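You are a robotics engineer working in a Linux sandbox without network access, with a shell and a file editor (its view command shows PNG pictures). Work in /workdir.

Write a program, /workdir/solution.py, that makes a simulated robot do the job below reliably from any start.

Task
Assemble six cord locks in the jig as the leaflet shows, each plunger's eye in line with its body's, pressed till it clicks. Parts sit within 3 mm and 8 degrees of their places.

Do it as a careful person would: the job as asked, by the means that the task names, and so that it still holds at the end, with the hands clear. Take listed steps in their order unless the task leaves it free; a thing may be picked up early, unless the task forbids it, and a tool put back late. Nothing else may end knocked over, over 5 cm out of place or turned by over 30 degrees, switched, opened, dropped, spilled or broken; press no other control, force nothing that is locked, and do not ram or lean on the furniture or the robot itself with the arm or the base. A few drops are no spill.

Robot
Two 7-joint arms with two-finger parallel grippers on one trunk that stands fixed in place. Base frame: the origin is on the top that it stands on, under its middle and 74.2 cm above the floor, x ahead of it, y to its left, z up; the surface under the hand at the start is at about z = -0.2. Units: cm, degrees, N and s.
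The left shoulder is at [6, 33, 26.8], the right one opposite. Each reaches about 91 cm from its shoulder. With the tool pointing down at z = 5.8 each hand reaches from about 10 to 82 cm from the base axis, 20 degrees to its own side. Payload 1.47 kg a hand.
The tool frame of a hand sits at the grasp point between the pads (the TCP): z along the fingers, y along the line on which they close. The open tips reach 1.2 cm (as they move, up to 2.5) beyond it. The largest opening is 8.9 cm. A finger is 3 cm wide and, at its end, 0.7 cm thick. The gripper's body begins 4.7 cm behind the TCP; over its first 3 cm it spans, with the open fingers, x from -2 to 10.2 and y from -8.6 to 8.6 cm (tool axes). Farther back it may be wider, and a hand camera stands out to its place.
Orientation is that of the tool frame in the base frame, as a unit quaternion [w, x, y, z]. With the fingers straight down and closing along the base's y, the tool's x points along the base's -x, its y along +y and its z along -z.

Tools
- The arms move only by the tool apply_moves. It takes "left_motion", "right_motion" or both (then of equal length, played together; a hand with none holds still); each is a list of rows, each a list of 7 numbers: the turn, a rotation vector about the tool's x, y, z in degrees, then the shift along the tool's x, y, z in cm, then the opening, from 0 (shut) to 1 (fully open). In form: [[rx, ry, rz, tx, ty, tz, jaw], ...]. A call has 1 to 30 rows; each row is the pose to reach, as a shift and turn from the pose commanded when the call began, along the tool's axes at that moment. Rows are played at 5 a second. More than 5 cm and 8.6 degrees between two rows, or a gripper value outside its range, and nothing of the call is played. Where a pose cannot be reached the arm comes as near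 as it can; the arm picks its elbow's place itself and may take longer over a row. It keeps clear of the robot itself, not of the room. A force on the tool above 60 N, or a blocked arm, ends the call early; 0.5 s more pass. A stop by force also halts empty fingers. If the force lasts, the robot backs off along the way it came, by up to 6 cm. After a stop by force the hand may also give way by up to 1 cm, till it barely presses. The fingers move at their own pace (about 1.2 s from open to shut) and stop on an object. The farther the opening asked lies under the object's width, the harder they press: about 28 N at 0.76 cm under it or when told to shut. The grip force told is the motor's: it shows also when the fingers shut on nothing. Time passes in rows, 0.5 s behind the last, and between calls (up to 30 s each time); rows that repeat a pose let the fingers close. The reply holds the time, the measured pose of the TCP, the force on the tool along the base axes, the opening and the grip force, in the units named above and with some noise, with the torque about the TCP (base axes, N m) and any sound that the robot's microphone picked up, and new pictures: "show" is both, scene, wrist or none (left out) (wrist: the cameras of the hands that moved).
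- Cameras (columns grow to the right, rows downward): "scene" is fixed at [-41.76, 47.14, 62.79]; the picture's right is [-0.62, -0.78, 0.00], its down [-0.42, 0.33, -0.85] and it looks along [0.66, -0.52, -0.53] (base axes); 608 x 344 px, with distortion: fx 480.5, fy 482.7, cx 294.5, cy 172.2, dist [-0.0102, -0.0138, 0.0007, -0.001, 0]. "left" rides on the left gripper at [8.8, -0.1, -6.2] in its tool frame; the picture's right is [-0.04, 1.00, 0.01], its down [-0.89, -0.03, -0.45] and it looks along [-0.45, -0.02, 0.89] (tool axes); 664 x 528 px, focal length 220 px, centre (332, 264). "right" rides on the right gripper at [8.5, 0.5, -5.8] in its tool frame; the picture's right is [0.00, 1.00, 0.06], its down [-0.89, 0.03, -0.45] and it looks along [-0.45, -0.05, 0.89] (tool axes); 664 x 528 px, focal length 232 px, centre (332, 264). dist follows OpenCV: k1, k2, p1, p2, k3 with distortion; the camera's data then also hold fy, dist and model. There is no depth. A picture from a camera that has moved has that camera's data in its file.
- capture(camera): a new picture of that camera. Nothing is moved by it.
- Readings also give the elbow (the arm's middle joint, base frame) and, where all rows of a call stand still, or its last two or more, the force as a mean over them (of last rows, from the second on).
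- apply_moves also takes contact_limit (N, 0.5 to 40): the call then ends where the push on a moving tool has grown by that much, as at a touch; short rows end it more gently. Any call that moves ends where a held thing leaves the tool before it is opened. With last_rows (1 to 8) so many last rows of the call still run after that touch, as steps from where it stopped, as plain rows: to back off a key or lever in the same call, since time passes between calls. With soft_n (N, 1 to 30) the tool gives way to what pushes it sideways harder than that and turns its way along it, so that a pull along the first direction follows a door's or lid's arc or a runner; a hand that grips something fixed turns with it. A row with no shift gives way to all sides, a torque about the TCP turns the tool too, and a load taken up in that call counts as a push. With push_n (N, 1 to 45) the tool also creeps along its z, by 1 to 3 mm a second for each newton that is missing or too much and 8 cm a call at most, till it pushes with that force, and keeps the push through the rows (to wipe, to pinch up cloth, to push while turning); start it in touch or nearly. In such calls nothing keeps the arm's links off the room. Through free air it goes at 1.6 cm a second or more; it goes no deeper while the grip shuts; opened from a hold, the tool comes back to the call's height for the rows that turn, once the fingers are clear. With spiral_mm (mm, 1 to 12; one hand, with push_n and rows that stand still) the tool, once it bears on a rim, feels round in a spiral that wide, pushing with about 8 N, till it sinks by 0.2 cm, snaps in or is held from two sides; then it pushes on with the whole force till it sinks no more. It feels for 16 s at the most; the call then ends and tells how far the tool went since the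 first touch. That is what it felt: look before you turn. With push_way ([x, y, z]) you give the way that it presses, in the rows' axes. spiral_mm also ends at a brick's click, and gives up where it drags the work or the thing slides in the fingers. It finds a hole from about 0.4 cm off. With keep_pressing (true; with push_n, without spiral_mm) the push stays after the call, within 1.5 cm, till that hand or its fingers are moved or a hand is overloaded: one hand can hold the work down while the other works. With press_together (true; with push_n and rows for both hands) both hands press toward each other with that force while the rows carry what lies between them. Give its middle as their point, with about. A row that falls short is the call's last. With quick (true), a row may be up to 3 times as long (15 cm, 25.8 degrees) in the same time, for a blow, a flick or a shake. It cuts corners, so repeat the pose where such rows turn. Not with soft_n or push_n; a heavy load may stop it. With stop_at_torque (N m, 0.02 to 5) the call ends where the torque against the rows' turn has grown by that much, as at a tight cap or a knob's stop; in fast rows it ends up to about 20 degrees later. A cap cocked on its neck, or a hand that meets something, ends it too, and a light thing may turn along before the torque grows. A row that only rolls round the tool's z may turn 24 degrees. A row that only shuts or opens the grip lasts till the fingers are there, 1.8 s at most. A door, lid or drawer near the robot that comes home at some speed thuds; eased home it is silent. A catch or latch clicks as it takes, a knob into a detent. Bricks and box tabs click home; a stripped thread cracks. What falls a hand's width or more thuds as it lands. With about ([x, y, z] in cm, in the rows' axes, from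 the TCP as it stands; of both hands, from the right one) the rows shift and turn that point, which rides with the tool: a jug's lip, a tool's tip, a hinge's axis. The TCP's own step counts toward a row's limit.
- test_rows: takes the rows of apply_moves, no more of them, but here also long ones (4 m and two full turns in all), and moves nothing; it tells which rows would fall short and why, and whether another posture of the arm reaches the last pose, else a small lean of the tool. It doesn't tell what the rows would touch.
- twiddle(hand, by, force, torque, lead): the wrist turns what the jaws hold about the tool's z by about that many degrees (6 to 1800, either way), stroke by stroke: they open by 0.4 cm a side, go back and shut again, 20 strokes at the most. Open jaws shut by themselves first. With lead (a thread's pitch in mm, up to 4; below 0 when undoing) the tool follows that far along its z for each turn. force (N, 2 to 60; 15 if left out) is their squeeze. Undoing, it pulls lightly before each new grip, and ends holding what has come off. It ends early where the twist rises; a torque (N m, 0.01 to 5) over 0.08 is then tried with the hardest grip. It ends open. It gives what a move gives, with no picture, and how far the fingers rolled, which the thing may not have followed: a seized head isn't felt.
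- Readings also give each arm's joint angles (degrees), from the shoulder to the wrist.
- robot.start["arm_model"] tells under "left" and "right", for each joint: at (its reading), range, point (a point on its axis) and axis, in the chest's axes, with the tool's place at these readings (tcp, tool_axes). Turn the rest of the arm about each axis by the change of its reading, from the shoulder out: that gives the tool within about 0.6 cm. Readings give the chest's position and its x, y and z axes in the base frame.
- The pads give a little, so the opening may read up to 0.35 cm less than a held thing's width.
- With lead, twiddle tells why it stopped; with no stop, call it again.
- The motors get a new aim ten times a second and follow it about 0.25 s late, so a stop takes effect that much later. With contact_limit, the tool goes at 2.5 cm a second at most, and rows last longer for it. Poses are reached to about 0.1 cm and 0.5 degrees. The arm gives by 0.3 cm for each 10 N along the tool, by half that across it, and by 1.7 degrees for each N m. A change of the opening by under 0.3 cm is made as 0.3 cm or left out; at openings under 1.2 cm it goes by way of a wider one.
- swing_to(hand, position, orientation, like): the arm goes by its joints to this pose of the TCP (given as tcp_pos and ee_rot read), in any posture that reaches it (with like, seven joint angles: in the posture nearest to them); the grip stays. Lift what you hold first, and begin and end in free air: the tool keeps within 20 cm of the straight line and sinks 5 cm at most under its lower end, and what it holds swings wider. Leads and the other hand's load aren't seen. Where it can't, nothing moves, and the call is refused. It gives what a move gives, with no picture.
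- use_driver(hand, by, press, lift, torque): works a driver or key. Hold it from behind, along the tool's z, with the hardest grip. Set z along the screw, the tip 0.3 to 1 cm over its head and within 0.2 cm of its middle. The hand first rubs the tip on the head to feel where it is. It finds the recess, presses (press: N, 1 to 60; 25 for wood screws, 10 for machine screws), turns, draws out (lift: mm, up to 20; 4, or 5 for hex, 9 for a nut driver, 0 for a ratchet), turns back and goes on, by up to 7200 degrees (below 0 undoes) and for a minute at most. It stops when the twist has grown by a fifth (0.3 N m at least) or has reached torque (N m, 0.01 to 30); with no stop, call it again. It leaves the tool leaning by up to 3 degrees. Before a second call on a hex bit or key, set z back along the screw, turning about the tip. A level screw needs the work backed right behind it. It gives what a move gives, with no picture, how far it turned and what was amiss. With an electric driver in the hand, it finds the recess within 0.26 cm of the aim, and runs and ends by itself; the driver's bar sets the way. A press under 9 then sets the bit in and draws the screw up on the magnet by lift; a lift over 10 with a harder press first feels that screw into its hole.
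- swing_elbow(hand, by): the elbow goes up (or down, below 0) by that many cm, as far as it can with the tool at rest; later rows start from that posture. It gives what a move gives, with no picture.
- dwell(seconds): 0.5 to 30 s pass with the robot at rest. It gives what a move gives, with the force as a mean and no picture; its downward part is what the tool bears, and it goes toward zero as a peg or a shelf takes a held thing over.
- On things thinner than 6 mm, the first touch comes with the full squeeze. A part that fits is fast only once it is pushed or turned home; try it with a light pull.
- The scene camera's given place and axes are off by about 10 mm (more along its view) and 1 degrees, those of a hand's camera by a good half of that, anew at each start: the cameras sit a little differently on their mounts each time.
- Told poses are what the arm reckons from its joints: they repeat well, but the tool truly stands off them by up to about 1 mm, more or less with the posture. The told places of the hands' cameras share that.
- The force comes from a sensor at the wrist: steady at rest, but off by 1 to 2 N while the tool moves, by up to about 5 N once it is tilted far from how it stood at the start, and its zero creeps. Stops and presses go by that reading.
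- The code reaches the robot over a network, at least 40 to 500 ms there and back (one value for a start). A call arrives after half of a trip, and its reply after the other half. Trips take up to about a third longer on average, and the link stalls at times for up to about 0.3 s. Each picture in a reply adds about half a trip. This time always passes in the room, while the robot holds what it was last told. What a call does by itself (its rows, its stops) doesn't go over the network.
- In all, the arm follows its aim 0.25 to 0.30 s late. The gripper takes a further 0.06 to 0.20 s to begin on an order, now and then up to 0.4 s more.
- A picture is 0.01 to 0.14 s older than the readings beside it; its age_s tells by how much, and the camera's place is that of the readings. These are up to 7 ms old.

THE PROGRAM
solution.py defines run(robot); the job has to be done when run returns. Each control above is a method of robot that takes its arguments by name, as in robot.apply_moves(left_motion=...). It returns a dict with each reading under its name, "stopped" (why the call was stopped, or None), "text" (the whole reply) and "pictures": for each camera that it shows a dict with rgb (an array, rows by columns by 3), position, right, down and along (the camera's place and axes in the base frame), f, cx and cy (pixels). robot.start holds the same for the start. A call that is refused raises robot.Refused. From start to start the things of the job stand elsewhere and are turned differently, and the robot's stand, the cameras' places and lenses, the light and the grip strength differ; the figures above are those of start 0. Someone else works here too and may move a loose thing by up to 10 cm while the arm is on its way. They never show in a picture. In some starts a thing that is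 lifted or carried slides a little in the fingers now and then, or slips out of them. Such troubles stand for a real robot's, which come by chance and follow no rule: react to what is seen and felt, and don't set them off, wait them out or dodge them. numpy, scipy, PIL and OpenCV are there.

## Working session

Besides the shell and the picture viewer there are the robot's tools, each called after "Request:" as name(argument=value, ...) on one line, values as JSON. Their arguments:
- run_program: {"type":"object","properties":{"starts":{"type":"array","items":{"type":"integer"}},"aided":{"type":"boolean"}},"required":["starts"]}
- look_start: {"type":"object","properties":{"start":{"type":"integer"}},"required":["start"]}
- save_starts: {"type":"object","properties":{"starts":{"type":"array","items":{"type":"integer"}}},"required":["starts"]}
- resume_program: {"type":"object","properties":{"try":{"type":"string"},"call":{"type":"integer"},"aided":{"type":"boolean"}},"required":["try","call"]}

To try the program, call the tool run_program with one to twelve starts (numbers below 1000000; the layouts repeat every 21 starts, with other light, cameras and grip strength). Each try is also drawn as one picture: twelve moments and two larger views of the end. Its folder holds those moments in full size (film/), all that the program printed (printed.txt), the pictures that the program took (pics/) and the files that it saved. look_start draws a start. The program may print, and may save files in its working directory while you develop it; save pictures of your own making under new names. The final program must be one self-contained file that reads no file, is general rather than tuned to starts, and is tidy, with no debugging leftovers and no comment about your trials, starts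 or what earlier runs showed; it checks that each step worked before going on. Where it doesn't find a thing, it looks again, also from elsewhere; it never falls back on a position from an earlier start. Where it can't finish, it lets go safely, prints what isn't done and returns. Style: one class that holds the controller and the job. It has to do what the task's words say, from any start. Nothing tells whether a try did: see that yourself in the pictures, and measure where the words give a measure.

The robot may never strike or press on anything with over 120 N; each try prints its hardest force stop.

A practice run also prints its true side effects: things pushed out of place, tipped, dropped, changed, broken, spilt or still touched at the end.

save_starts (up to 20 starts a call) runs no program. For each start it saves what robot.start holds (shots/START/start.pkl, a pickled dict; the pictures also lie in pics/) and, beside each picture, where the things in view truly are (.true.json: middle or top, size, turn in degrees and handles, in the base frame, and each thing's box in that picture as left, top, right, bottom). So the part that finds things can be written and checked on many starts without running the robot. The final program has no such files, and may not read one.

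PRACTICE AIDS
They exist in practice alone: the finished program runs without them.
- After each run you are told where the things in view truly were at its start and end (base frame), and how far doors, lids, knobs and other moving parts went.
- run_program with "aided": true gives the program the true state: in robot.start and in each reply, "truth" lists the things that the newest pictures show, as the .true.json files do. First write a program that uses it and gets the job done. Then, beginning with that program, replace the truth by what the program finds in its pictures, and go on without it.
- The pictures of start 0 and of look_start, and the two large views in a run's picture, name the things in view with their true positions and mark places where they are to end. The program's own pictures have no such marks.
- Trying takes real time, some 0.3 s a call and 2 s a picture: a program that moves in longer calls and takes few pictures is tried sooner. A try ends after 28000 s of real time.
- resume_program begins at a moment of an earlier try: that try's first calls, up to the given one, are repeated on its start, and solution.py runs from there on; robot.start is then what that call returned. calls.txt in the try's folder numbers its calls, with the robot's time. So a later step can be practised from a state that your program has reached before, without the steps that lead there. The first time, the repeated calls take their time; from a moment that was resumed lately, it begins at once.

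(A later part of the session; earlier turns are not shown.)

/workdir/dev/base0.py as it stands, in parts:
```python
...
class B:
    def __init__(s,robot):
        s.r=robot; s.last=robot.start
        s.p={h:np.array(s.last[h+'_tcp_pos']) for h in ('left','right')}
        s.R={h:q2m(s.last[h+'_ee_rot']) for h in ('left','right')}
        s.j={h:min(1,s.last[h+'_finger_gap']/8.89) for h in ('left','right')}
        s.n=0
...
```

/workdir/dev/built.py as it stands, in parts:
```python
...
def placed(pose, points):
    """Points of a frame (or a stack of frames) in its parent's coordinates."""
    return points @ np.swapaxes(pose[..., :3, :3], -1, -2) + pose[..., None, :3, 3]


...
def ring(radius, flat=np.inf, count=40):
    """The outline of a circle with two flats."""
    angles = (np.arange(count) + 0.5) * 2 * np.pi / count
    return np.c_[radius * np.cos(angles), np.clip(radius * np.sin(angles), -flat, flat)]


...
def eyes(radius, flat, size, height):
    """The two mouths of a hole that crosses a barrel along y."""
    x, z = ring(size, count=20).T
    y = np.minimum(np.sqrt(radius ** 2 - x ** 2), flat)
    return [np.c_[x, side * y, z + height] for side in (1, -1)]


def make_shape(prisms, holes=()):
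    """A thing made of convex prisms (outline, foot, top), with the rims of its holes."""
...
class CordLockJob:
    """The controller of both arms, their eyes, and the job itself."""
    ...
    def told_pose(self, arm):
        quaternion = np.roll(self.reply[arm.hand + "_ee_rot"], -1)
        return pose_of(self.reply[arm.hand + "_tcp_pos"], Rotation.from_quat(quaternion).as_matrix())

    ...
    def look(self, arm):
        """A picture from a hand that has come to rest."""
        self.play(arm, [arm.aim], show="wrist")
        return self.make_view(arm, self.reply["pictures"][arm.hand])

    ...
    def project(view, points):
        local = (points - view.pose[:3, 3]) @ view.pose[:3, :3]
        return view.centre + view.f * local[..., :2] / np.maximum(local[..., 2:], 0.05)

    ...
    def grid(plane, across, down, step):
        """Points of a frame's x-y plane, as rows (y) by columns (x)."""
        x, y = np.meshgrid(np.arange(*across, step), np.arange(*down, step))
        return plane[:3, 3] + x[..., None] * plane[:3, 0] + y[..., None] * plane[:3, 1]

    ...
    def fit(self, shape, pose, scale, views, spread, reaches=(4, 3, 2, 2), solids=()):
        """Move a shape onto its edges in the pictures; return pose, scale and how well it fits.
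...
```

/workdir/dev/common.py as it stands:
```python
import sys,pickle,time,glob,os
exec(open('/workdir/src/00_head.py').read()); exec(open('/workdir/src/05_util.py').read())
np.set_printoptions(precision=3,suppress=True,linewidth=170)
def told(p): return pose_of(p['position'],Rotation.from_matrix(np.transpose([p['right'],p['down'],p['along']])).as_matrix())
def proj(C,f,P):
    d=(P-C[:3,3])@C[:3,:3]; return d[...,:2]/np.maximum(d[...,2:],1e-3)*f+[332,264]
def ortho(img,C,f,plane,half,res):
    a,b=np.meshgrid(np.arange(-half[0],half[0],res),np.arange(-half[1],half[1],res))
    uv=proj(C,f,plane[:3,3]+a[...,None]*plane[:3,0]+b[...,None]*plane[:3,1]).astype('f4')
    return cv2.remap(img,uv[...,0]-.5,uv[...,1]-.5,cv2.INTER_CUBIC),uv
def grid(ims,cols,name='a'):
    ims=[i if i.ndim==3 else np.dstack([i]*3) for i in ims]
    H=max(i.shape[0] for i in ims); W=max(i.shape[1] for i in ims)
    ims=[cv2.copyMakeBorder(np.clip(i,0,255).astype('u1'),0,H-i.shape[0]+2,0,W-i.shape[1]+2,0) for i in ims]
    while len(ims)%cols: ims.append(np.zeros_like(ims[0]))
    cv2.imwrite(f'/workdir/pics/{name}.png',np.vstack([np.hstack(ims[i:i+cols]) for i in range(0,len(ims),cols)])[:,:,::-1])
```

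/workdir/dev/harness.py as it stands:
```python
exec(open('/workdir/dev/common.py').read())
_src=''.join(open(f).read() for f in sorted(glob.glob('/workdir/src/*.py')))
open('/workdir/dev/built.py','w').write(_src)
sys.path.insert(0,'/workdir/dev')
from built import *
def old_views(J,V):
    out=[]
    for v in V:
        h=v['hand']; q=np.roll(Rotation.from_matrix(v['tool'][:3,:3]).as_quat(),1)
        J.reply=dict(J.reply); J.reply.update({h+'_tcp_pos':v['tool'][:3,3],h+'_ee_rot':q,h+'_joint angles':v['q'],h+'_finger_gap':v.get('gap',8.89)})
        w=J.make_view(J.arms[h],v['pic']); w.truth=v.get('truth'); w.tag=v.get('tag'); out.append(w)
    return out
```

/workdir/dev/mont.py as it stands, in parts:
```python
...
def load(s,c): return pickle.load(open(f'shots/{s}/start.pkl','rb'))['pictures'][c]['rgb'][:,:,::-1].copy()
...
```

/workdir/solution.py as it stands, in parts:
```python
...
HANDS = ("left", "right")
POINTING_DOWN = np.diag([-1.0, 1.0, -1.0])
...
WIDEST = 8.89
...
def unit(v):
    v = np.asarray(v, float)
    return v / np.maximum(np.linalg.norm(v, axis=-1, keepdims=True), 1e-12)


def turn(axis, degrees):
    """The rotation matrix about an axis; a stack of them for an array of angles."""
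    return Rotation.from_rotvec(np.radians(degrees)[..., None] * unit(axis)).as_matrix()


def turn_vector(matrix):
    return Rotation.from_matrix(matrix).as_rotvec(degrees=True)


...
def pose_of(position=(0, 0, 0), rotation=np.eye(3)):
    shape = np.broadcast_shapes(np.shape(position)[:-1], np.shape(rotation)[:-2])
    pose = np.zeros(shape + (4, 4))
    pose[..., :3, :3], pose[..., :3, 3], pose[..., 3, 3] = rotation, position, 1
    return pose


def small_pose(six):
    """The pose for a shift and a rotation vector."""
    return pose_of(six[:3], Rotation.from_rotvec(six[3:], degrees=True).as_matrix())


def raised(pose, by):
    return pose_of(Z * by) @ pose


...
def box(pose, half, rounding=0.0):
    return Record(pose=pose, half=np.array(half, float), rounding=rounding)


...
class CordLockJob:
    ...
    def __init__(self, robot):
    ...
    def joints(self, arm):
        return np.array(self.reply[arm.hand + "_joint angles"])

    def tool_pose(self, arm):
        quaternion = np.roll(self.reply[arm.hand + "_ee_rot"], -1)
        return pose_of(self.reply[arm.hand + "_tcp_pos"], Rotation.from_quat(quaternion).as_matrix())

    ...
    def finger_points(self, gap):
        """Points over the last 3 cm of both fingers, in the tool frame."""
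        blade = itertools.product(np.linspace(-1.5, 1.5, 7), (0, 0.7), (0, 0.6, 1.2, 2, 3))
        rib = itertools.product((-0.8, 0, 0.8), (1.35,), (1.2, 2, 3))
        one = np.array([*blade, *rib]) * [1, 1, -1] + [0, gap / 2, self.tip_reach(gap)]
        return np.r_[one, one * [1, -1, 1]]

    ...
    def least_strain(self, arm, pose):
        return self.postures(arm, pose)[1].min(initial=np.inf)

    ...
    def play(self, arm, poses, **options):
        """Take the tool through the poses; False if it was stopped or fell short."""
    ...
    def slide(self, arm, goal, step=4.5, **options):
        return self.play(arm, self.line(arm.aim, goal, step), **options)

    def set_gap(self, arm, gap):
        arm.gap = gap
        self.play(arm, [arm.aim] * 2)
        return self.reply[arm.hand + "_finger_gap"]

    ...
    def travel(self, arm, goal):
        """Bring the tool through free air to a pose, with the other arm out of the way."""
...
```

View /workdir/pics/a.png

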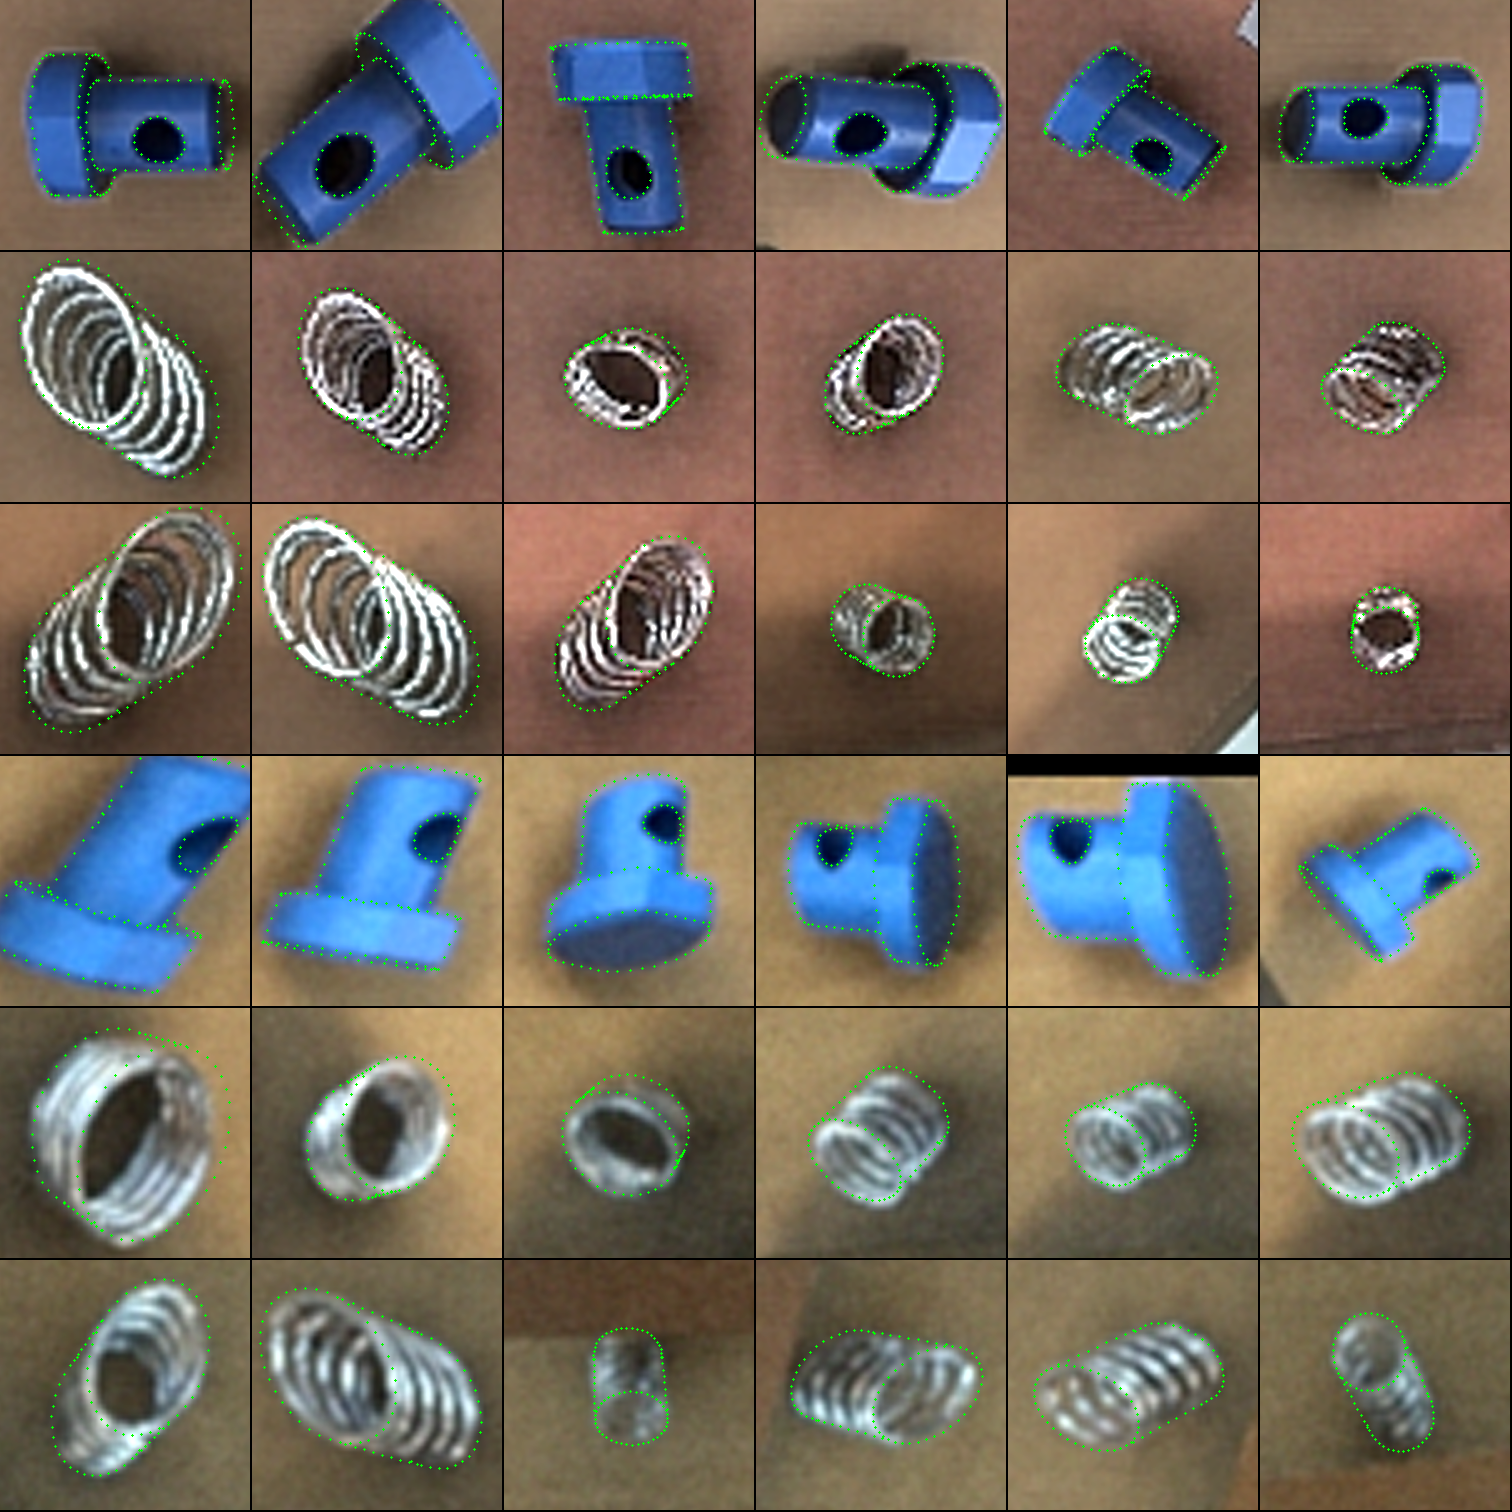

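```bash
cd /workdir && python3 - <<'E'
exec(open('/workdir/dev/harness.py').read())
J,L=pickle.load(open('dev/J0.pkl','rb'))
e={h:np.round(a.errors,4).tolist() for h,a in J.arms.items()}
open('dev/exp0.py','w').write('''
    def furniture(self):
        return [box(pose_of([0,0,self.table-50]),[300,300,50]), box(pose_of([54,0,12],turn(Y,35)),[2,100,16])]
    def part_boxes(self): return []
import pickle
np.set_printoptions(precision=3,suppress=True,linewidth=170)
class Exp(CordLockJob):
    def setup(s):
        for h,e in %r.items():
            a=s.arms[h]; a.errors=np.array(e); a.mount=a.mount@small_pose(a.errors[:6])
        s.table=-.204; s.scale=.9824; s.jig=Record(pose=pose_of([24.238,12.04,1.269],turn(Z,-85.124))); s.kept=[]
    def nest(s,i): return s.jig.pose@pose_of([(i-2.5)*3.8*s.scale,0,0])
    def err(s,a,goal):
        t=s.tool_pose(a); return np.r_[t[:3,3]-goal[:3,3],turn_vector(t[:3,:3]@goal[:3,:3].T)]
    def trim(s,a,goal,n=2,say=False):
        for _ in range(n):
            if say: print('  err',s.err(a,goal))
            s.slide(a,goal@np.linalg.inv(s.tool_pose(a))@a.aim,1.5)
        if say: print('  err',s.err(a,goal))
    def say(s,a,tag):
        r=s.reply; print(tag,'t',r['time_s'],s.tool_pose(a)[:3,3],'aimz',round(a.aim[2,3],2),'F',r[a.hand+'_ft_force'],'gap',r[a.hand+'_finger_gap'],r[a.hand+'_grasp_force'],(r['stopped'] or '')[:60],{k:v for k,v in r.items() if k not in s.robot.start and k not in('stopped','text')})
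    def snap(s,a,tag):
        v=s.look(a); v.tag=tag; v.truth=s.reply.get('truth'); s.kept.append(v); return v
    def near(s,p,r=1.5):
        for t in s.reply.get('truth',[]):
            if np.linalg.norm(np.array(t['centre'][:2])-p[:2])<r: print('   T',t['name'],t['centre'],t['size'],t['yaw'],t['tilt'],t['foot_top_z'])
    def save(s): pickle.dump(s.kept,open('kept.pkl','wb'))
''' % e)
E
cat > dev/e1.py <<'E'
def run(robot):
    s=Exp(robot); s.setup(); a=s.arms['left']; k=s.scale; N=s.nest(1)
    try:
        # body
        H=2.6*k; P=pose_of([15.975,11.157,s.table],turn(Z,127.3))
        G=pose_of([0,0,H-1.0+2.52],POINTING_DOWN)
        s.set_gap(a,2.6); print(s.travel(a,raised(P@G,5))); s.trim(a,raised(P@G,1.5),3,True); s.snap(a,'pre')
        s.trim(a,P@G,2,True); s.set_gap(a,0.7); s.say(a,'grip'); s.slide(a,raised(a.aim,6)); s.snap(a,'held')
        Q=N@pose_of(rotation=turn(Z,180))@G
        print(s.travel(a,raised(Q,4))); s.trim(a,raised(Q,.3),3,True); s.snap(a,'over'); s.near(N[:3,3])
        for i in range(10):
            ok=s.slide(a,raised(a.aim,-.2),.1,contact_limit=5); s.say(a,'down')
            if not ok or abs(s.reply['left_ft_force'][2])>4: break
        s.set_gap(a,2.6); s.slide(a,raised(a.aim,5)); s.snap(a,'in'); s.near(N[:3,3])
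        top=[t for t in s.reply['truth'] if np.linalg.norm(np.array(t['centre'][:2])-N[:2,3])<1][0]['foot_top_z'][1]
        # spring
        H=1.3*k; P=pose_of([19.9,8.2,s.table],turn(Z,0))
        G=pose_of([-1.0,0,H-.6+2.5],POINTING_DOWN)
        print(s.travel(a,raised(P@G,5))); s.trim(a,raised(P@G,1.5),2); s.snap(a,'pre')
        s.trim(a,P@G,2)
        for g in (1.3,.85):
            s.set_gap(a,g); s.say(a,'grip')
        s.slide(a,raised(a.aim,6)); s.snap(a,'held'); s.near(P[:3,3])
        Q=raised(N,top-N[2,3])@pose_of(rotation=turn(Z,90))@G
        print(s.travel(a,raised(Q,3))); s.trim(a,raised(Q,.3),2,True); s.snap(a,'over'); s.near(N[:3,3])
        for i in range(4):
            ok=s.slide(a,raised(a.aim,-.2),.1,contact_limit=3); s.say(a,'down')
            if not ok: break
        s.set_gap(a,2.2); s.say(a,'open'); s.slide(a,raised(a.aim,5)); s.snap(a,'in'); s.near(N[:3,3])
        # plunger
        R=turn(Z,150)@turn(X,81); P=pose_of(np.array([18,30.5,.44])-R[:,2]*k,R)
        s.set_gap(a,8); print(s.travel(a,pose_of([22,30,8],POINTING_DOWN))); v=s.snap(a,'pl')
        sh=make_shape([(ring(.52,count=28),0,1.46),(ring(.82,.72),1.46,2)],eyes(.52,9,.27,.68))
        c=[]
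        for y in (150,330):
            R=turn(Z,y)@turn(X,81); c.append(s.fit(sh,pose_of(np.array([18,30.5,.45])-R[:,2]*k,R),k,[v],(1,1,0,0,0,10,0)))
        P=max(c,key=lambda r:r[2])[0]; print([r[2] for r in c],P)
        # tool z in the part's frame: 45 degrees between -z and -y
        z=unit([0,-1,-1]); x=unit([0,1,-1]); Rg=np.c_[x,np.cross(z,x),z]
        G=pose_of(np.array([0,0,1.75*k])-Rg@[0,0,2.52-.45],Rg)
        s.set_gap(a,2.9); print(s.travel(a,raised(P@G,5)),s.joints(a)); s.trim(a,raised(P@G,1.5),2); s.snap(a,'pre')
        s.save()
    finally: s.save()
E
cat src/*.py dev/exp0.py dev/e1.py > solution.py
```

```text
(no output)
```

Request:
run_program(starts=[0], aided=true)

```text
start 0: the program ran to its end; ended at 79 s after 55 calls; force stops 0; side effects: the hand isn't clear of barrel plunger; picture: runs/008_start0/film.png
truly, at the start (base frame, cm): cord lock body middle [34.3, -27.5, 1.1], turned -164.0 degrees; small spring middle [26.9, 27.7, 0.4], turned 83.0 degrees; cord lock body middle [16.0, 11.2, 1.1], turned 127.0 degrees; small spring middle [19.7, -2.4, 0.4], turned 29.0 degrees; small spring middle [19.9, 8.2, 0.4], turned 125.0 degrees; cord lock body middle [2.6, 9.6, 1.1], turned 50.0 degrees; small spring middle [18.3, 12.7, 0.4], turned 54.0 degrees; cord lock body middle [44.3, -16.5, 1.1], turned 9.0 degrees; small spring middle [41.4, 13.8, 0.4], turned -4.0 degrees; cord lock body middle [26.2, -21.4, 1.1], turned 176.0 degrees; small spring middle [17.0, 4.5, 0.4], turned -68.0 degrees; loose plunger middle [28.2, -2.0, 0.4], turned 179.0 degrees; loose plunger middle [18.0, 30.5, 0.4], turned 150.0 degrees; loose plunger middle [11.3, 5.7, 0.4], turned 107.0 degrees; loose plunger middle [33.0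, 8.1, 0.4], turned 128.0 degrees; loose plunger middle [25.1, 36.8, 0.4], turned 139.0 degrees
truly, at the end (base frame, cm): cord lock body middle [34.3, -27.5, 1.1], turned -164.0 degrees; small spring middle [26.9, 27.7, 0.4], turned 83.0 degrees; cord lock body middle [23.8, 17.6, 1.6], turned 95.0 degrees; small spring middle [19.7, -2.4, 0.4], turned 29.0 degrees; cord lock body middle [8.3, -6.9, 1.1], turned -130.0 degrees; cord lock body middle [2.6, 9.6, 1.1], turned 50.0 degrees; small spring middle [18.3, 12.7, 0.4], turned 54.0 degrees; cord lock body middle [44.3, -16.5, 1.1], turned 9.0 degrees; cord lock body middle [26.2, -21.4, 1.1], turned 176.0 degrees; small spring middle [17.0, 4.5, 0.4], turned -68.0 degrees; loose plunger middle [28.2, -2.0, 0.4], turned 179.0 degrees; loose plunger middle [18.0, 30.5, 0.4], turned 150.0 degrees; loose plunger middle [11.3, 5.7, 0.4], turned 107.0 degrees; loose plunger middle [33.0, 8.1, 0.4], turned 128.0 degrees; loose plunger middle [18.6, -12.6, 0.4], turned 97.0 degrees; plunger rack middle [34.2, 20.9, 0.5], turned -105.0 degrees
 the tool's z of": [170.0, -240.0]}
down t 35.1 [23.784 17.553  4.531] aimz 4.51 F [-0.5, -0.2, 0.2] gap 1.48 18.5 stopped in row 3 (left hand): the force on the tool changed  {"left joints allow a turn about the tool's z of": [170.0, -230.0], 'stopped in row 3 (left hand)': "the force on the tool changed by as much as was asked; the commanded pose now lies on the row's line, as far along as the tool got"}
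   T cord lock body [23.8, 17.6, 1.6] [1.7, 1.5, 2.6] 95.0 0 [0.4, 2.9]
True
grip t 49.5 [18.867  8.165  2.977] aimz 2.93 F [0.1, 0.1, 0.2] gap 1.33 0.1  {'left_mean force': [0.12, 0.22, 0.1], 'right_mean force': [-0.1, 0.27, 0.06], "left joints allow a turn about the tool's z of": [70.0, -300.0]}
grip t 51.3 [18.867  8.165  2.977] aimz 2.93 F [0.0, 0.1, 0.0] gap 0.95 19.5  {'left_mean force': [0.08, 0.17, 0.1], 'right_mean force': [-0.09, 0.29, 0.04], "left joints allow a turn about the tool's z of": [70.0, -300.0]}
   T small spring [19.9, 8.2, 6.4] [1.0, 1.0, 1.3] 125.0 0 [5.8, 7.1]
True
  err [-0.016  0.094  2.741 -0.73   0.073  0.398]
  err [ 0.059  0.003  0.017  0.544 -0.107 -0.173]
  err [-0.011 -0.057  0.027  0.066  0.331 -0.058]
   T cord lock body [23.8, 17.6, 1.6] [1.7, 1.5, 2.6] 95.0 0 [0.4, 2.9]
   T small spring [23.8, 17.6, 3.8] [1.0, 1.0, 1.3] 129.0 0 [3.2, 4.5]
down t 59.8 [22.695 17.518  6.194] aimz 6.12 F [0.1, 0.4, 0.2] gap 0.95 19.6  {"left joints allow a turn about the tool's z of": [90.0, -310.0]}
down t 61.2 [22.696 17.518  5.963] aimz 5.92 F [-0.1, 0.2, 0.3] gap 0.95 19.6  {"left joints allow a turn about the tool's z of": [90.0, -310.0]}
down t 62.6 [22.726 17.508  5.773] aimz 5.72 F [0.0, 0.1, 0.2] gap 0.95 18.6  {"left joints allow a turn about the tool's z of": [90.0, -310.0]}
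down t 64.0 [22.727 17.498  5.573] aimz 5.52 F [0.1, 0.1, 0.0] gap 0.95 19.1  {"left joints allow a turn about the tool's z of": [90.0, -310.0]}
open t 65.6 [22.717 17.498  5.573] aimz 5.52 F [0.0, 0.2, 0.3] gap 2.2 0.1  {'left_mean force': [0.1, 0.22, 0.18], 'right_mean force': [-0.13, 0.3, -0.03], "left joints allow a turn about the tool's z of": [90.0, -310.0]}
   T cord lock body [23.8, 17.6, 1.6] [1.7, 1.5, 2.6] 95.0 0 [0.4, 2.9]
   T small spring [23.7, 17.6, 1.2] [1.0, 1.0, 1.3] 127.0 0 [0.6, 1.9]
False
[np.float64(0.6796219288698213), np.float64(0.27070502532268254)] [[-0.862 -0.079  0.5   17.482]
 [ 0.507 -0.135  0.852 29.576]
 [ 0.     0.988  0.156  0.296]
 [ 0.     0.     0.     1.   ]]
True [   5.1  -33.5  -39.9  173.3   -0.6   64.2 -143.7]
```

```bash
cd /workdir && cut -c1-120 runs/008_start0/printed.txt | head -24; cat > dev/kept.py <<'E'
exec(open('/workdir/dev/harness.py').read())
def crops(run,half=70,zoom=3,cols=4,tags=None,gain=1.3):
    K=pickle.load(open(f'/workdir/runs/{run}/kept.pkl','rb')); ims=[]
    for v in K:
        if tags and v.tag not in tags: continue
        c=CordLockJob.project(v,placed(v.pose@np.linalg.inv(v.arm.mount),np.array([[0,0,3.]]))[0])
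        x,y=np.meshgrid(*[np.arange(half,-half,-1/zoom)]*2)
        im=np.clip(cv2.remap(v.rgb,np.float32(x+c[0]),np.float32(y+c[1]),cv2.INTER_CUBIC)*gain,0,255).astype('u1')
        cv2.putText(im,v.tag,(3,14),0,.5,(0,255,0)); ims.append(im)
    grid(ims,cols); return K
if __name__=='__main__' and len(sys.argv)>1: crops(sys.argv[1],*map(eval,sys.argv[2:]))
E
python3 dev/kept.py 008_start0
```

```text
True
  err [ 0.069 -0.058  3.506 -0.205 -0.302  0.331]
  err [-0.027  0.06  -0.028  0.102  0.31  -0.176]
  err [ 0.053 -0.01  -0.008  0.051  0.207 -0.279]
  err [-0.007 -0.1   -0.008 -0.255 -0.152  0.234]
  err [-0.007 -0.08   1.482 -0.255 -0.152  0.234]
  err [-0.016  0.029  0.069  0.412 -0.099  0.185]
  err [ 0.014  0.01  -0.011 -0.101  0.154 -0.174]
grip t 18.0 [15.999 11.137  3.87 ] aimz 3.85 F [0.0, 0.1, 0.1] gap 1.48 18.4  {'left_mean force': [-0.09, 0.14, 0.19], '
True
  err [ 0.065  0.024  3.704 -0.199 -0.184  0.335]
  err [ 0.021 -0.016  0.04  -0.046  0.141 -0.147]
  err [ 0.011 -0.017  0.02   0.032  0.226 -0.147]
  err [ 0.     0.003 -0.07   0.454 -0.161 -0.147]
   T cord lock body [23.8, 17.7, 2.8] [1.7, 1.5, 2.6] 95.0 1 [1.5, 4.1]
down t 28.2 [23.723 17.632  5.363] aimz 5.38 F [0.0, 0.4, 0.1] gap 1.48 18.5  {"left joints allow a turn about the tool'
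down t 29.6 [23.763 17.593  5.162] aimz 5.18 F [-0.2, 0.1, 0.1] gap 1.48 18.0  {"left joints allow a turn about the tool
down t 31.0 [23.763 17.573  5.042] aimz 4.98 F [-0.8, -0.8, 0.2] gap 1.48 18.3  {"left joints allow a turn about the too
down t 32.4 [23.754 17.563  4.792] aimz 4.78 F [-0.1, -0.2, 0.1] gap 1.48 18.3  {"left joints allow a turn about the too
down t 33.8 [23.784 17.533  4.611] aimz 4.58 F [0.2, 0.2, 0.2] gap 1.48 18.5  {"left joints allow a turn about the tool'
down t 35.1 [23.784 17.553  4.531] aimz 4.51 F [-0.5, -0.2, 0.2] gap 1.48 18.5 stopped in row 3 (left hand): the force o
   T cord lock body [23.8, 17.6, 1.6] [1.7, 1.5, 2.6] 95.0 0 [0.4, 2.9]
True
grip t 49.5 [18.867  8.165  2.977] aimz 2.93 F [0.1, 0.1, 0.2] gap 1.33 0.1  {'left_mean force': [0.12, 0.22, 0.1], 'rig
```

View /workdir/pics/a.png

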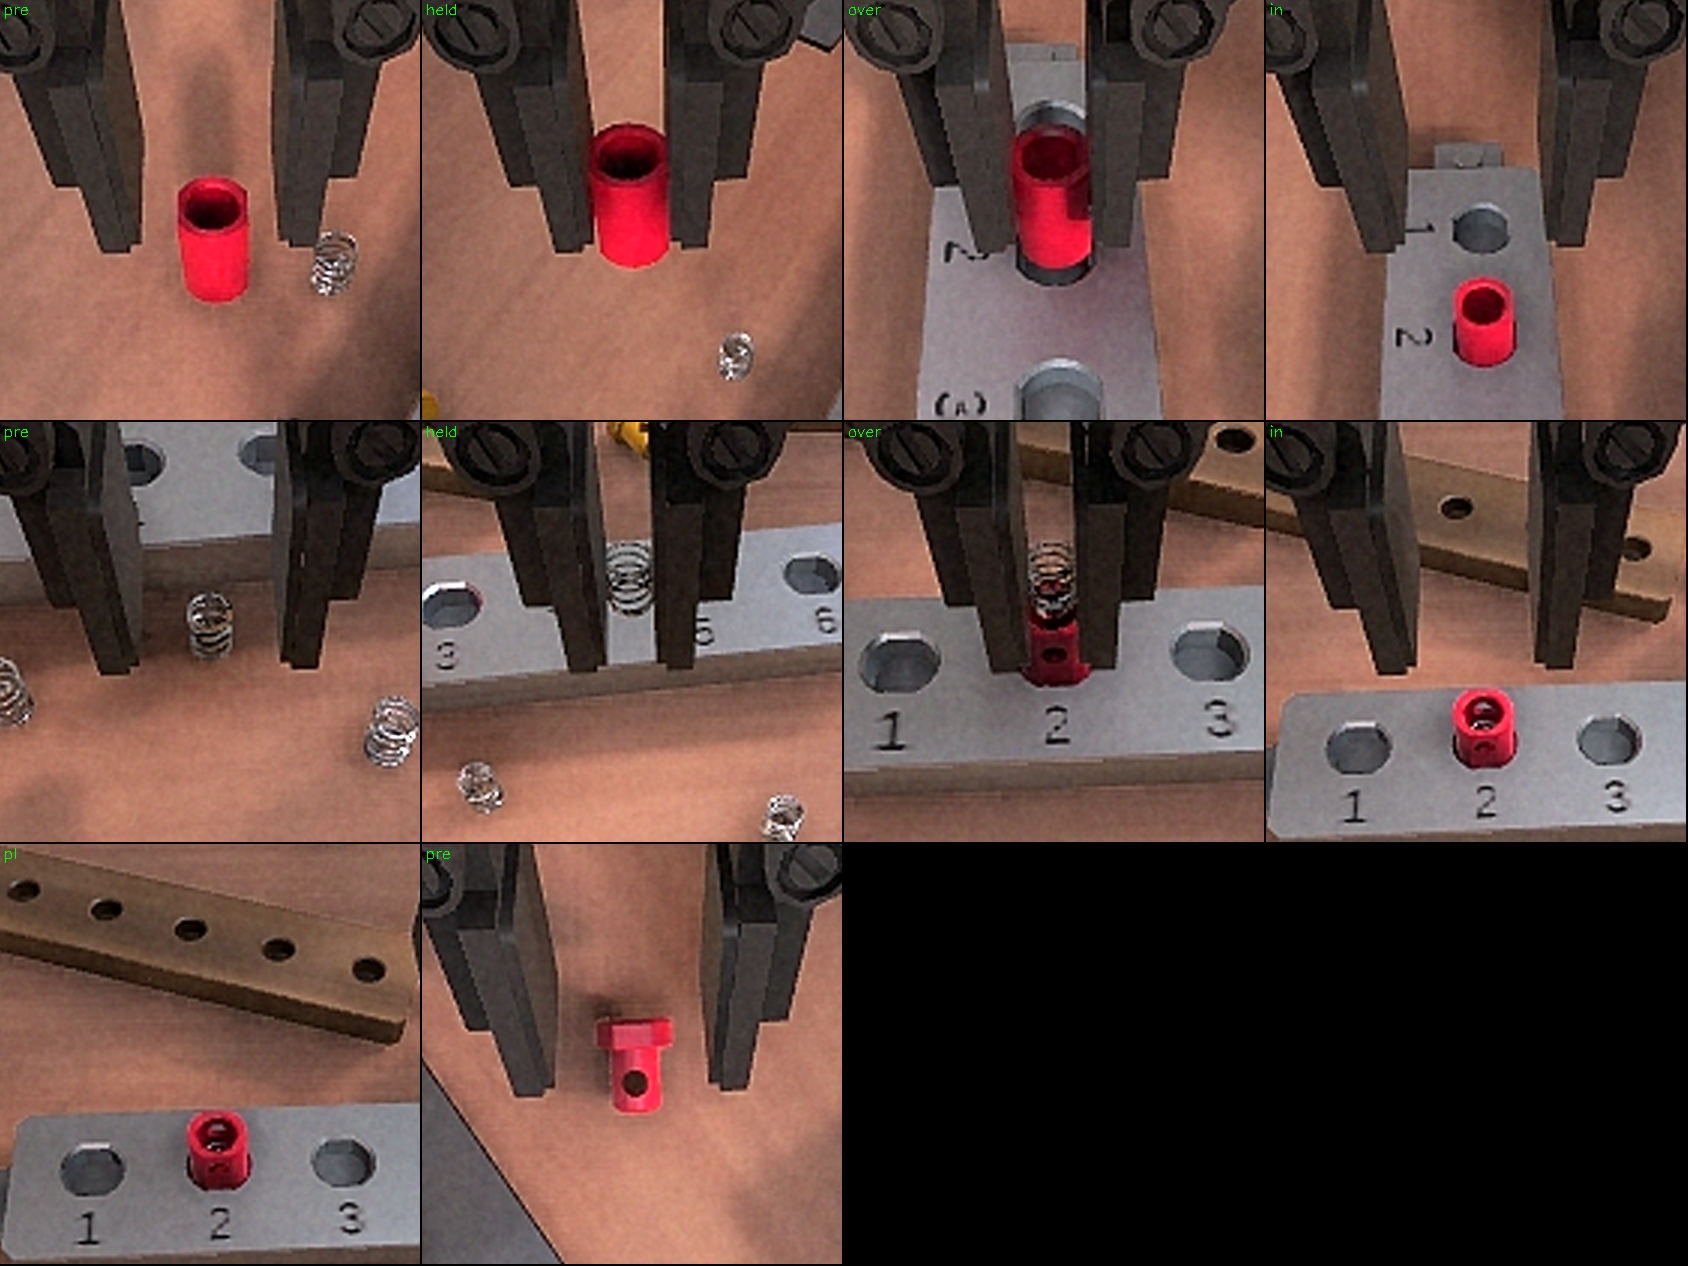

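```bash
cd /workdir && tail -3 runs/008_start0/calls.txt | cut -c1-200; sed -i "s/if k not in s.robot.start and k not in('stopped','text')/if k not in s.robot.start and k not in('stopped','text') and 'allow' not in k and 'mean' not in k and 'stopped' not in k/" dev/exp0.py; cat > dev/e2.py <<'E'
def run(robot):
    s=Exp(robot); s.setup(); a=s.arms['left']; k=s.scale; N=s.nest(1); top=1.269-.88+2.6*k
    try:
        P=pose_of([17.482,29.576,0.296],turn(Z,149.6)@turn(X,81))
        z=unit([0,-1,-1]); x=unit([0,1,-1]); Rg=np.c_[x,np.cross(z,x),z]
        G=pose_of(np.array([0,0,1.75*k])-Rg@[0,0,2.52-.45],Rg)
        g=raised(P@G,4); s.slide(a,g)
        print('updown')
        for i in range(8):
            s.slide(a,raised(g,.3*(i%2))); t=s.told_pose(a); print(t[:3,3]-a.aim[:3,3],turn_vector(t[:3,:3]@a.aim[:3,:3].T))
        print('small')
        for i in range(8):
            s.slide(a,pose_of([.02*i,0,0])@g); t=s.told_pose(a); print(t[:3,3]-a.aim[:3,3],turn_vector(t[:3,:3]@a.aim[:3,:3].T))
        print('still')
        for i in range(3):
            s.play(a,[a.aim]); t=s.told_pose(a); print(t[:3,3]-a.aim[:3,3],turn_vector(t[:3,:3]@a.aim[:3,:3].T))
        print('shift trim')
        for i in range(6):
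            d=a.aim[:3,:3].T@(g[:3,3]-s.told_pose(a)[:3,3])
            s.reply=robot.apply_moves(left_motion=[[0,0,0,*d,a.gap/WIDEST]]); a.aim=a.aim@pose_of(d)
            t=s.told_pose(a); print(t[:3,3]-g[:3,3],turn_vector(t[:3,:3]@g[:3,:3].T))
        print('full trim')
        for i in range(6):
            s.slide(a,g@np.linalg.inv(s.told_pose(a))@a.aim)
            t=s.told_pose(a); print(t[:3,3]-g[:3,3],turn_vector(t[:3,:3]@g[:3,:3].T))
        print('big')
        for i in range(6):
            s.slide(a,raised(g,4*(i%2))); t=s.told_pose(a); print(t[:3,3]-a.aim[:3,3],turn_vector(t[:3,:3]@a.aim[:3,:3].T))
        # grip at the low corner
        G=pose_of(np.array([0,0,1.73*k])-Rg@[-1.5+.42,0,2.52-.42],Rg)
        print('lowest',placed(P@G,s.finger_points(1.7))[:,2].min()-s.table)
        s.trim(a,raised(P@G,1),1); s.slide(a,raised(a.aim,-1),.2,contact_limit=3); s.say(a,'at'); print(s.err(a,P@G)); s.snap(a,'at')
        s.set_gap(a,.8); s.say(a,'grip'); s.snap(a,'grip'); s.near(P[:3,3],2.5); s.slide(a,raised(a.aim,6)); s.snap(a,'held'); s.near(P[:3,3],2.5)
        sh=make_shape([(ring(.52,count=28),0,1.46),(ring(.82,.72),1.46,2)],eyes(.52,9,.27,.68))
        Qs=[raised(N,top-N[2,3])@pose_of(rotation=turn(Z,y)) for y in (0,180)]
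        print([s.least_strain(a,Q@G) for Q in Qs]); Q=min(Qs,key=lambda Q:s.least_strain(a,Q@G))
        print(s.travel(a,raised(Q@G,4))); s.trim(a,raised(Q@G,.5),1); v=s.snap(a,'over'); s.near(N[:3,3])
        p,_,q=s.fit(sh,s.tool_pose(a)@np.linalg.inv(G),k,[v],(.2,.2,.2,5,5,5,0)); print('inhand',p[:3,3]-Q[:3,3],turn_vector(p[:3,:3]@Q[:3,:3].T),q,s.err(a,Q@G))
        for i in range(7):
            ok=s.slide(a,raised(a.aim,-.2),.1,contact_limit=3); s.say(a,'down')
            if not ok: break
        s.snap(a,'down'); s.near(N[:3,3])
        s.set_gap(a,2.6); s.say(a,'open'); s.snap(a,'open'); s.near(N[:3,3]); s.slide(a,raised(a.aim,5)); s.snap(a,'in'); s.near(N[:3,3])
    finally: s.save()
E
cat src/*.py dev/exp0.py dev/e2.py > solution.py
```

```text
53 76.7 s apply_moves
54 77.6 s apply_moves
55 78.6 s apply_moves
```

Request:
resume_program(try="008_start0", call=55, aided=true)

```text
start 0: the program crashed; ended at 79 s after 0 calls; force stops 0; side effects: the hand isn't clear of barrel plunger; picture: runs/009_start0/film.png
truly, at the start (base frame, cm): cord lock body middle [34.3, -27.5, 1.1], turned -164.0 degrees; small spring middle [26.9, 27.7, 0.4], turned 83.0 degrees; cord lock body middle [16.0, 11.2, 1.1], turned 127.0 degrees; small spring middle [19.7, -2.4, 0.4], turned 29.0 degrees; small spring middle [19.9, 8.2, 0.4], turned 125.0 degrees; cord lock body middle [2.6, 9.6, 1.1], turned 50.0 degrees; small spring middle [18.3, 12.7, 0.4], turned 54.0 degrees; cord lock body middle [44.3, -16.5, 1.1], turned 9.0 degrees; small spring middle [41.4, 13.8, 0.4], turned -4.0 degrees; cord lock body middle [26.2, -21.4, 1.1], turned 176.0 degrees; small spring middle [17.0, 4.5, 0.4], turned -68.0 degrees; loose plunger middle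 [28.2, -2.0, 0.4], turned 179.0 degrees; loose plunger middle [18.0, 30.5, 0.4], turned 150.0 degrees; loose plunger middle [11.3, 5.7, 0.4], turned 107.0 degrees; loose plunger middle [33.0, 8.1, 0.4], turned 128.0 degrees; loose plunger middle [25.1, 36.8, 0.4], turned 139.0 degrees
truly, at the end (base frame, cm): cord lock body middle [34.3, -27.5, 1.1], turned -164.0 degrees; small spring middle [26.9, 27.7, 0.4], turned 83.0 degrees; cord lock body middle [23.8, 17.6, 1.6], turned 95.0 degrees; small spring middle [19.7, -2.4, 0.4], turned 29.0 degrees; cord lock body middle [8.3, -6.9, 1.1], turned -130.0 degrees; cord lock body middle [2.6, 9.6, 1.1], turned 50.0 degrees; small spring middle [18.3, 12.7, 0.4], turned 54.0 degrees; cord lock body middle [44.3, -16.5, 1.1], turned 9.0 degrees; cord lock body middle [26.2, -21.4, 1.1], turned 176.0 degrees; small spring middle [17.0, 4.5, 0.4], turned -68.0 degrees; loose plunger middle [28.2, -2.0, 0.4], turned 179.0 degrees; loose plunger middle [18.0, 30.5, 0.4], turned 150.0 degrees; loose plunger middle [11.3, 5.7, 0.4], turned 107.0 degrees; loose plunger middle [33.0, 8.1, 0.4], turned 128.0 degrees; loose plunger middle [18.6, -12.6, 0.4], turned 97.0 degrees; plunger rack middle [34.2, 20.9, 0.5], turned -105.0 degrees
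Traceback (most recent call last):
  File "solution.py", line 737, in run
    s=Exp(robot); s.setup(); a=s.arms['left']; k=s.scale; N=s.nest(1); top=1.269-.88+2.6*k
  File "solution.py", line 169, in __init__
    self.arms = {hand: self.describe_arm(hand) for hand in HANDS}
                       ~~~~~~~~~~~~~~~~~^^^^^^
  File "solution.py", line 197, in describe_arm
    arm.mount = np.linalg.inv(arm.aim) @ self.told_camera(start["pictures"][hand])
                                                          ~~~~~~~~~~~~~~~~~^^^^^^
KeyError: 'right'
```

```bash
cd /workdir && python3 - <<'E'
s=open('dev/exp0.py').read()
s=s.replace("    def setup(s):","""    def __init__(s,robot):
        for h in HANDS:
            if h not in robot.start.setdefault('pictures',{}): robot.start['pictures'][h]=robot.capture(camera=h)['pictures'][h]
        super().__init__(robot)
    def setup(s):""")
open('dev/exp0.py','w').write(s)
E
cat src/*.py dev/exp0.py dev/e2.py > solution.py
```

```text
(no output)
```

Request:
resume_program(try="008_start0", call=55, aided=true)

```text
start 0: the program ran to its end; ended at 149 s after 64 calls; force stops 0; side effects: none; picture: runs/010_start0/film.png
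truly, at the start (base frame, cm): cord lock body middle [34.3, -27.5, 1.1], turned -164.0 degrees; small spring middle [26.9, 27.7, 0.4], turned 83.0 degrees; cord lock body middle [16.0, 11.2, 1.1], turned 127.0 degrees; small spring middle [19.7, -2.4, 0.4], turned 29.0 degrees; small spring middle [19.9, 8.2, 0.4], turned 125.0 degrees; cord lock body middle [2.6, 9.6, 1.1], turned 50.0 degrees; small spring middle [18.3, 12.7, 0.4], turned 54.0 degrees; cord lock body middle [44.3, -16.5, 1.1], turned 9.0 degrees; small spring middle [41.4, 13.8, 0.4], turned -4.0 degrees; cord lock body middle [26.2, -21.4, 1.1], turned 176.0 degrees; small spring middle [17.0, 4.5, 0.4], turned -68.0 degrees; loose plunger middle [28.2, -2.0, 0.4], turned 179.0 degrees; loose plunger middle [18.0, 30.5, 0.4], turned 150.0 degrees; loose plunger middle [11.3, 5.7, 0.4], turned 107.0 degrees; loose plunger middle [33.0, 8.1, 0.4], turned 128.0 degrees; loose plunger middle [25.1, 36.8, 0.4], turned 139.0 degrees
truly, at the end (base frame, cm): cord lock body middle [34.3, -27.5, 1.1], turned -164.0 degrees; small spring middle [26.9, 27.7, 0.4], turned 83.0 degrees; cord lock body middle [23.8, 17.6, 1.6], turned 95.0 degrees; small spring middle [19.7, -2.4, 0.4], turned 29.0 degrees; cord lock body middle [8.3, -6.9, 1.1], turned -130.0 degrees; small spring middle [23.7, 17.6, 1.2], turned 127.0 degrees; cord lock body middle [2.6, 9.6, 1.1], turned 50.0 degrees; small spring middle [18.3, 12.7, 0.4], turned 54.0 degrees; cord lock body middle [44.3, -16.5, 1.1], turned 9.0 degrees; small spring middle [41.4, 13.8, 0.4], turned -4.0 degrees; cord lock body middle [26.2, -21.4, 1.1], turned 176.0 degrees; small spring middle [17.0, 4.5, 0.4], turned -68.0 degrees; loose plunger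 middle [28.2, -2.0, 0.4], turned 179.0 degrees; loose plunger middle [18.6, 37.4, 0.4], turned -11.0 degrees; loose plunger middle [11.3, 5.7, 0.4], turned 107.0 degrees; loose plunger middle [33.0, 8.1, 0.4], turned 128.0 degrees

[-0.027 -0.08  -0.03 ] [ 0.122 -0.063  0.052]
[ 0.063 -0.01  -0.07 ] [ 0.122 -0.063  0.052]
[-0.007  0.05   0.04 ] [ 0.122 -0.063  0.052]
full trim
[-0.087 -0.02   0.04 ] [ 0.122 -0.063  0.052]
[ 0.073 -0.    -0.09 ] [-0.332  0.22   0.002]
[0.033 0.01  0.02 ] [ 0.122 -0.063  0.052]
[-0.107 -0.03   0.01 ] [ 0.122 -0.063  0.052]
[ 0.073 -0.02   0.01 ] [ 0.122 -0.063  0.052]
[ 0.003  0.06  -0.01 ] [-0.348  0.255 -0.438]
big
[ 0.043 -0.01   0.02 ] [ 0.058 -0.099  0.177]
[0.063 0.01  0.   ] [ 0.225 -0.171  0.11 ]
[ 0.023 -0.01  -0.01 ] [-0.081  0.072  0.047]
[0.053 0.02  0.02 ] [ 0.225 -0.171  0.11 ]
[ 0.083 -0.06   0.02 ] [-0.081  0.072  0.047]
[ 0.023  0.04  -0.05 ] [ 0.225 -0.171  0.11 ]
lowest 0.1792115643277377
at t 120.8 [18.527 31.294  2.898] aimz 2.93 F [0.0, 0.1, 0.3] gap 2.89 0.0  {}
[ 0.013 -0.041  0.002 -0.181  0.262  0.192]
grip t 123.7 [18.517 31.294  2.898] aimz 2.93 F [0.1, 0.3, 0.4] gap 1.67 21.9  {}
   T loose plunger [18.0, 30.5, 0.4] [1.7, 1.5, 2.0] 150.0 81 [-0.5, 1.3]
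   T loose plunger [18.0, 30.4, 6.5] [1.7, 1.5, 2.0] 150.0 81 [5.6, 7.3]
[np.float64(0.03586788572588939), np.float64(1.7501136190148925)]
False
   T cord lock body [23.8, 17.6, 1.6] [1.7, 1.5, 2.6] 95.0 0 [0.4, 2.9]
   T small spring [23.7, 17.6, 1.2] [1.0, 1.0, 1.3] 127.0 0 [0.6, 1.9]
inhand [-3.871 10.083  2.242] [-56.544 -51.216 -88.914] 0.771239102091043 [ -5.932  11.066   3.013 -54.864 -51.452 -89.054]
down t 132.8 [20.07  28.847  8.257] aimz 8.18 F [0.0, 0.2, 0.6] gap 1.67 22.0  {}
down t 135.0 [20.15  28.947  8.066] aimz 7.98 F [0.0, 0.4, 0.4] gap 1.67 21.9  {}
down t 136.4 [20.13  28.907  7.805] aimz 7.78 F [-0.2, 0.2, 0.5] gap 1.67 21.5  {}
down t 137.9 [20.15  28.917  7.685] aimz 7.58 F [-0.1, 0.1, 0.7] gap 1.67 21.5  {}
down t 140.1 [20.309 28.948  7.534] aimz 7.38 F [-0.2, 0.3, 0.6] gap 1.67 21.7  {}
down t 141.5 [20.32  28.938  7.364] aimz 7.18 F [0.0, 0.2, 0.5] gap 1.67 21.8  {}
down t 142.9 [20.389 28.928  7.133] aimz 6.98 F [0.1, 0.0, 0.5] gap 1.67 21.1  {}
   T cord lock body [23.8, 17.6, 1.6] [1.7, 1.5, 2.6] 95.0 0 [0.4, 2.9]
   T small spring [23.7, 17.6, 1.2] [1.0, 1.0, 1.3] 127.0 0 [0.6, 1.9]
open t 145.6 [20.379 28.938  7.123] aimz 6.98 F [0.2, 0.2, 0.7] gap 2.55 0.0  {}
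   T cord lock body [23.8, 17.6, 1.6] [1.7, 1.5, 2.6] 95.0 0 [0.4, 2.9]
   T small spring [23.7, 17.6, 1.2] [1.0, 1.0, 1.3] 127.0 0 [0.6, 1.9]
   T cord lock body [23.8, 17.6, 1.6] [1.7, 1.5, 2.6] 95.0 0 [0.4, 2.9]
   T small spring [23.7, 17.6, 1.2] [1.0, 1.0, 1.3] 127.0 0 [0.6, 1.9]
```

```bash
cd /workdir && head -28 runs/010_start0/printed.txt; tail -22 runs/010_start0/calls.txt | head -12; python3 dev/kept.py 010_start0; cat > dev/t9.py <<'E'
exec(open('/workdir/dev/harness.py').read())
K=pickle.load(open('/workdir/runs/010_start0/kept.pkl','rb'))
for v in K: print(v.tag,v.joints,v.tool[:3,3])
E
python3 dev/t9.py
```

```text
updown
[ 0.053 -0.04  -0.02 ] [ 0.122 -0.063  0.052]
[ 0.073 -0.04  -0.02 ] [ 0.122 -0.063  0.052]
[ 0.073 -0.02   0.   ] [ 0.122 -0.063  0.052]
[ 0.073 -0.03  -0.04 ] [ 0.122 -0.063  0.052]
[ 0.063 -0.01   0.01 ] [ 0.122 -0.063  0.052]
[ 0.063 -0.05  -0.05 ] [ 0.122 -0.063  0.052]
[ 0.063 -0.02   0.03 ] [ 0.122 -0.063  0.052]
[ 0.043 -0.05  -0.02 ] [ 0.122 -0.063  0.052]
small
[ 0.073 -0.02  -0.02 ] [ 0.122 -0.063  0.052]
[ 0.043 -0.02  -0.02 ] [ 0.122 -0.063  0.052]
[ 0.033 -0.02  -0.02 ] [ 0.122 -0.063  0.052]
[ 0.013 -0.02  -0.02 ] [ 0.122 -0.063  0.052]
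[-0.017 -0.02  -0.02 ] [ 0.122 -0.063  0.052]
[ 0.053 -0.07  -0.02 ] [ 0.122 -0.063  0.052]
[ 0.083 -0.    -0.05 ] [ 0.122 -0.063  0.052]
[ 0.053 -0.    -0.05 ] [ 0.122 -0.063  0.052]
still
[ 0.053 -0.    -0.05 ] [ 0.122 -0.063  0.052]
[ 0.053 -0.    -0.05 ] [ 0.122 -0.063  0.052]
[ 0.053 -0.    -0.05 ] [ 0.122 -0.063  0.052]
shift trim
[ 0.073 -0.01   0.06 ] [ 0.122 -0.063  0.052]
[-0.077 -0.02  -0.03 ] [ 0.122 -0.063  0.052]
[0.003 0.07  0.06 ] [ 0.122 -0.063  0.052]
[-0.027 -0.08  -0.03 ] [ 0.122 -0.063  0.052]
[ 0.063 -0.01  -0.07 ] [ 0.122 -0.063  0.052]
94 117.0 s apply_moves
95 118.8 s apply_moves
96 120.8 s apply_moves
97 121.8 s apply_moves
98 123.7 s apply_moves
99 124.7 s apply_moves
100 126.0 s apply_moves
101 127.0 s apply_moves
102 130.3 s apply_moves
103 131.4 s apply_moves
104 132.8 s apply_moves
105 135.0 s apply_moves
at [  14.7  -21.4  -47.   175.6    4.6   50.6 -150.2] [18.47 31.24  2.89]
grip [  14.7  -21.4  -47.   175.6    4.6   50.6 -150.2] [18.47 31.25  2.89]
held [   4.7  -40.3  -38.4  173.8   -1.8   69.6 -139.4] [18.46 31.21  8.9 ]
over [  27.7 -115.5  -84.5  181.   -62.9  106.7  -61.2] [20.06 28.84  8.37]
down [  26.1 -115.7  -90.7  181.1  -68.7  107.5  -62.4] [20.37 28.9   7.13]
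open [  26.1 -115.7  -90.7  181.1  -68.7  107.5  -62.4] [20.37 28.9   7.12]
in [  37.5 -111.6  -67.7  177.   -48.9  102.5  -57.1] [20.33 28.96 12.14]
```

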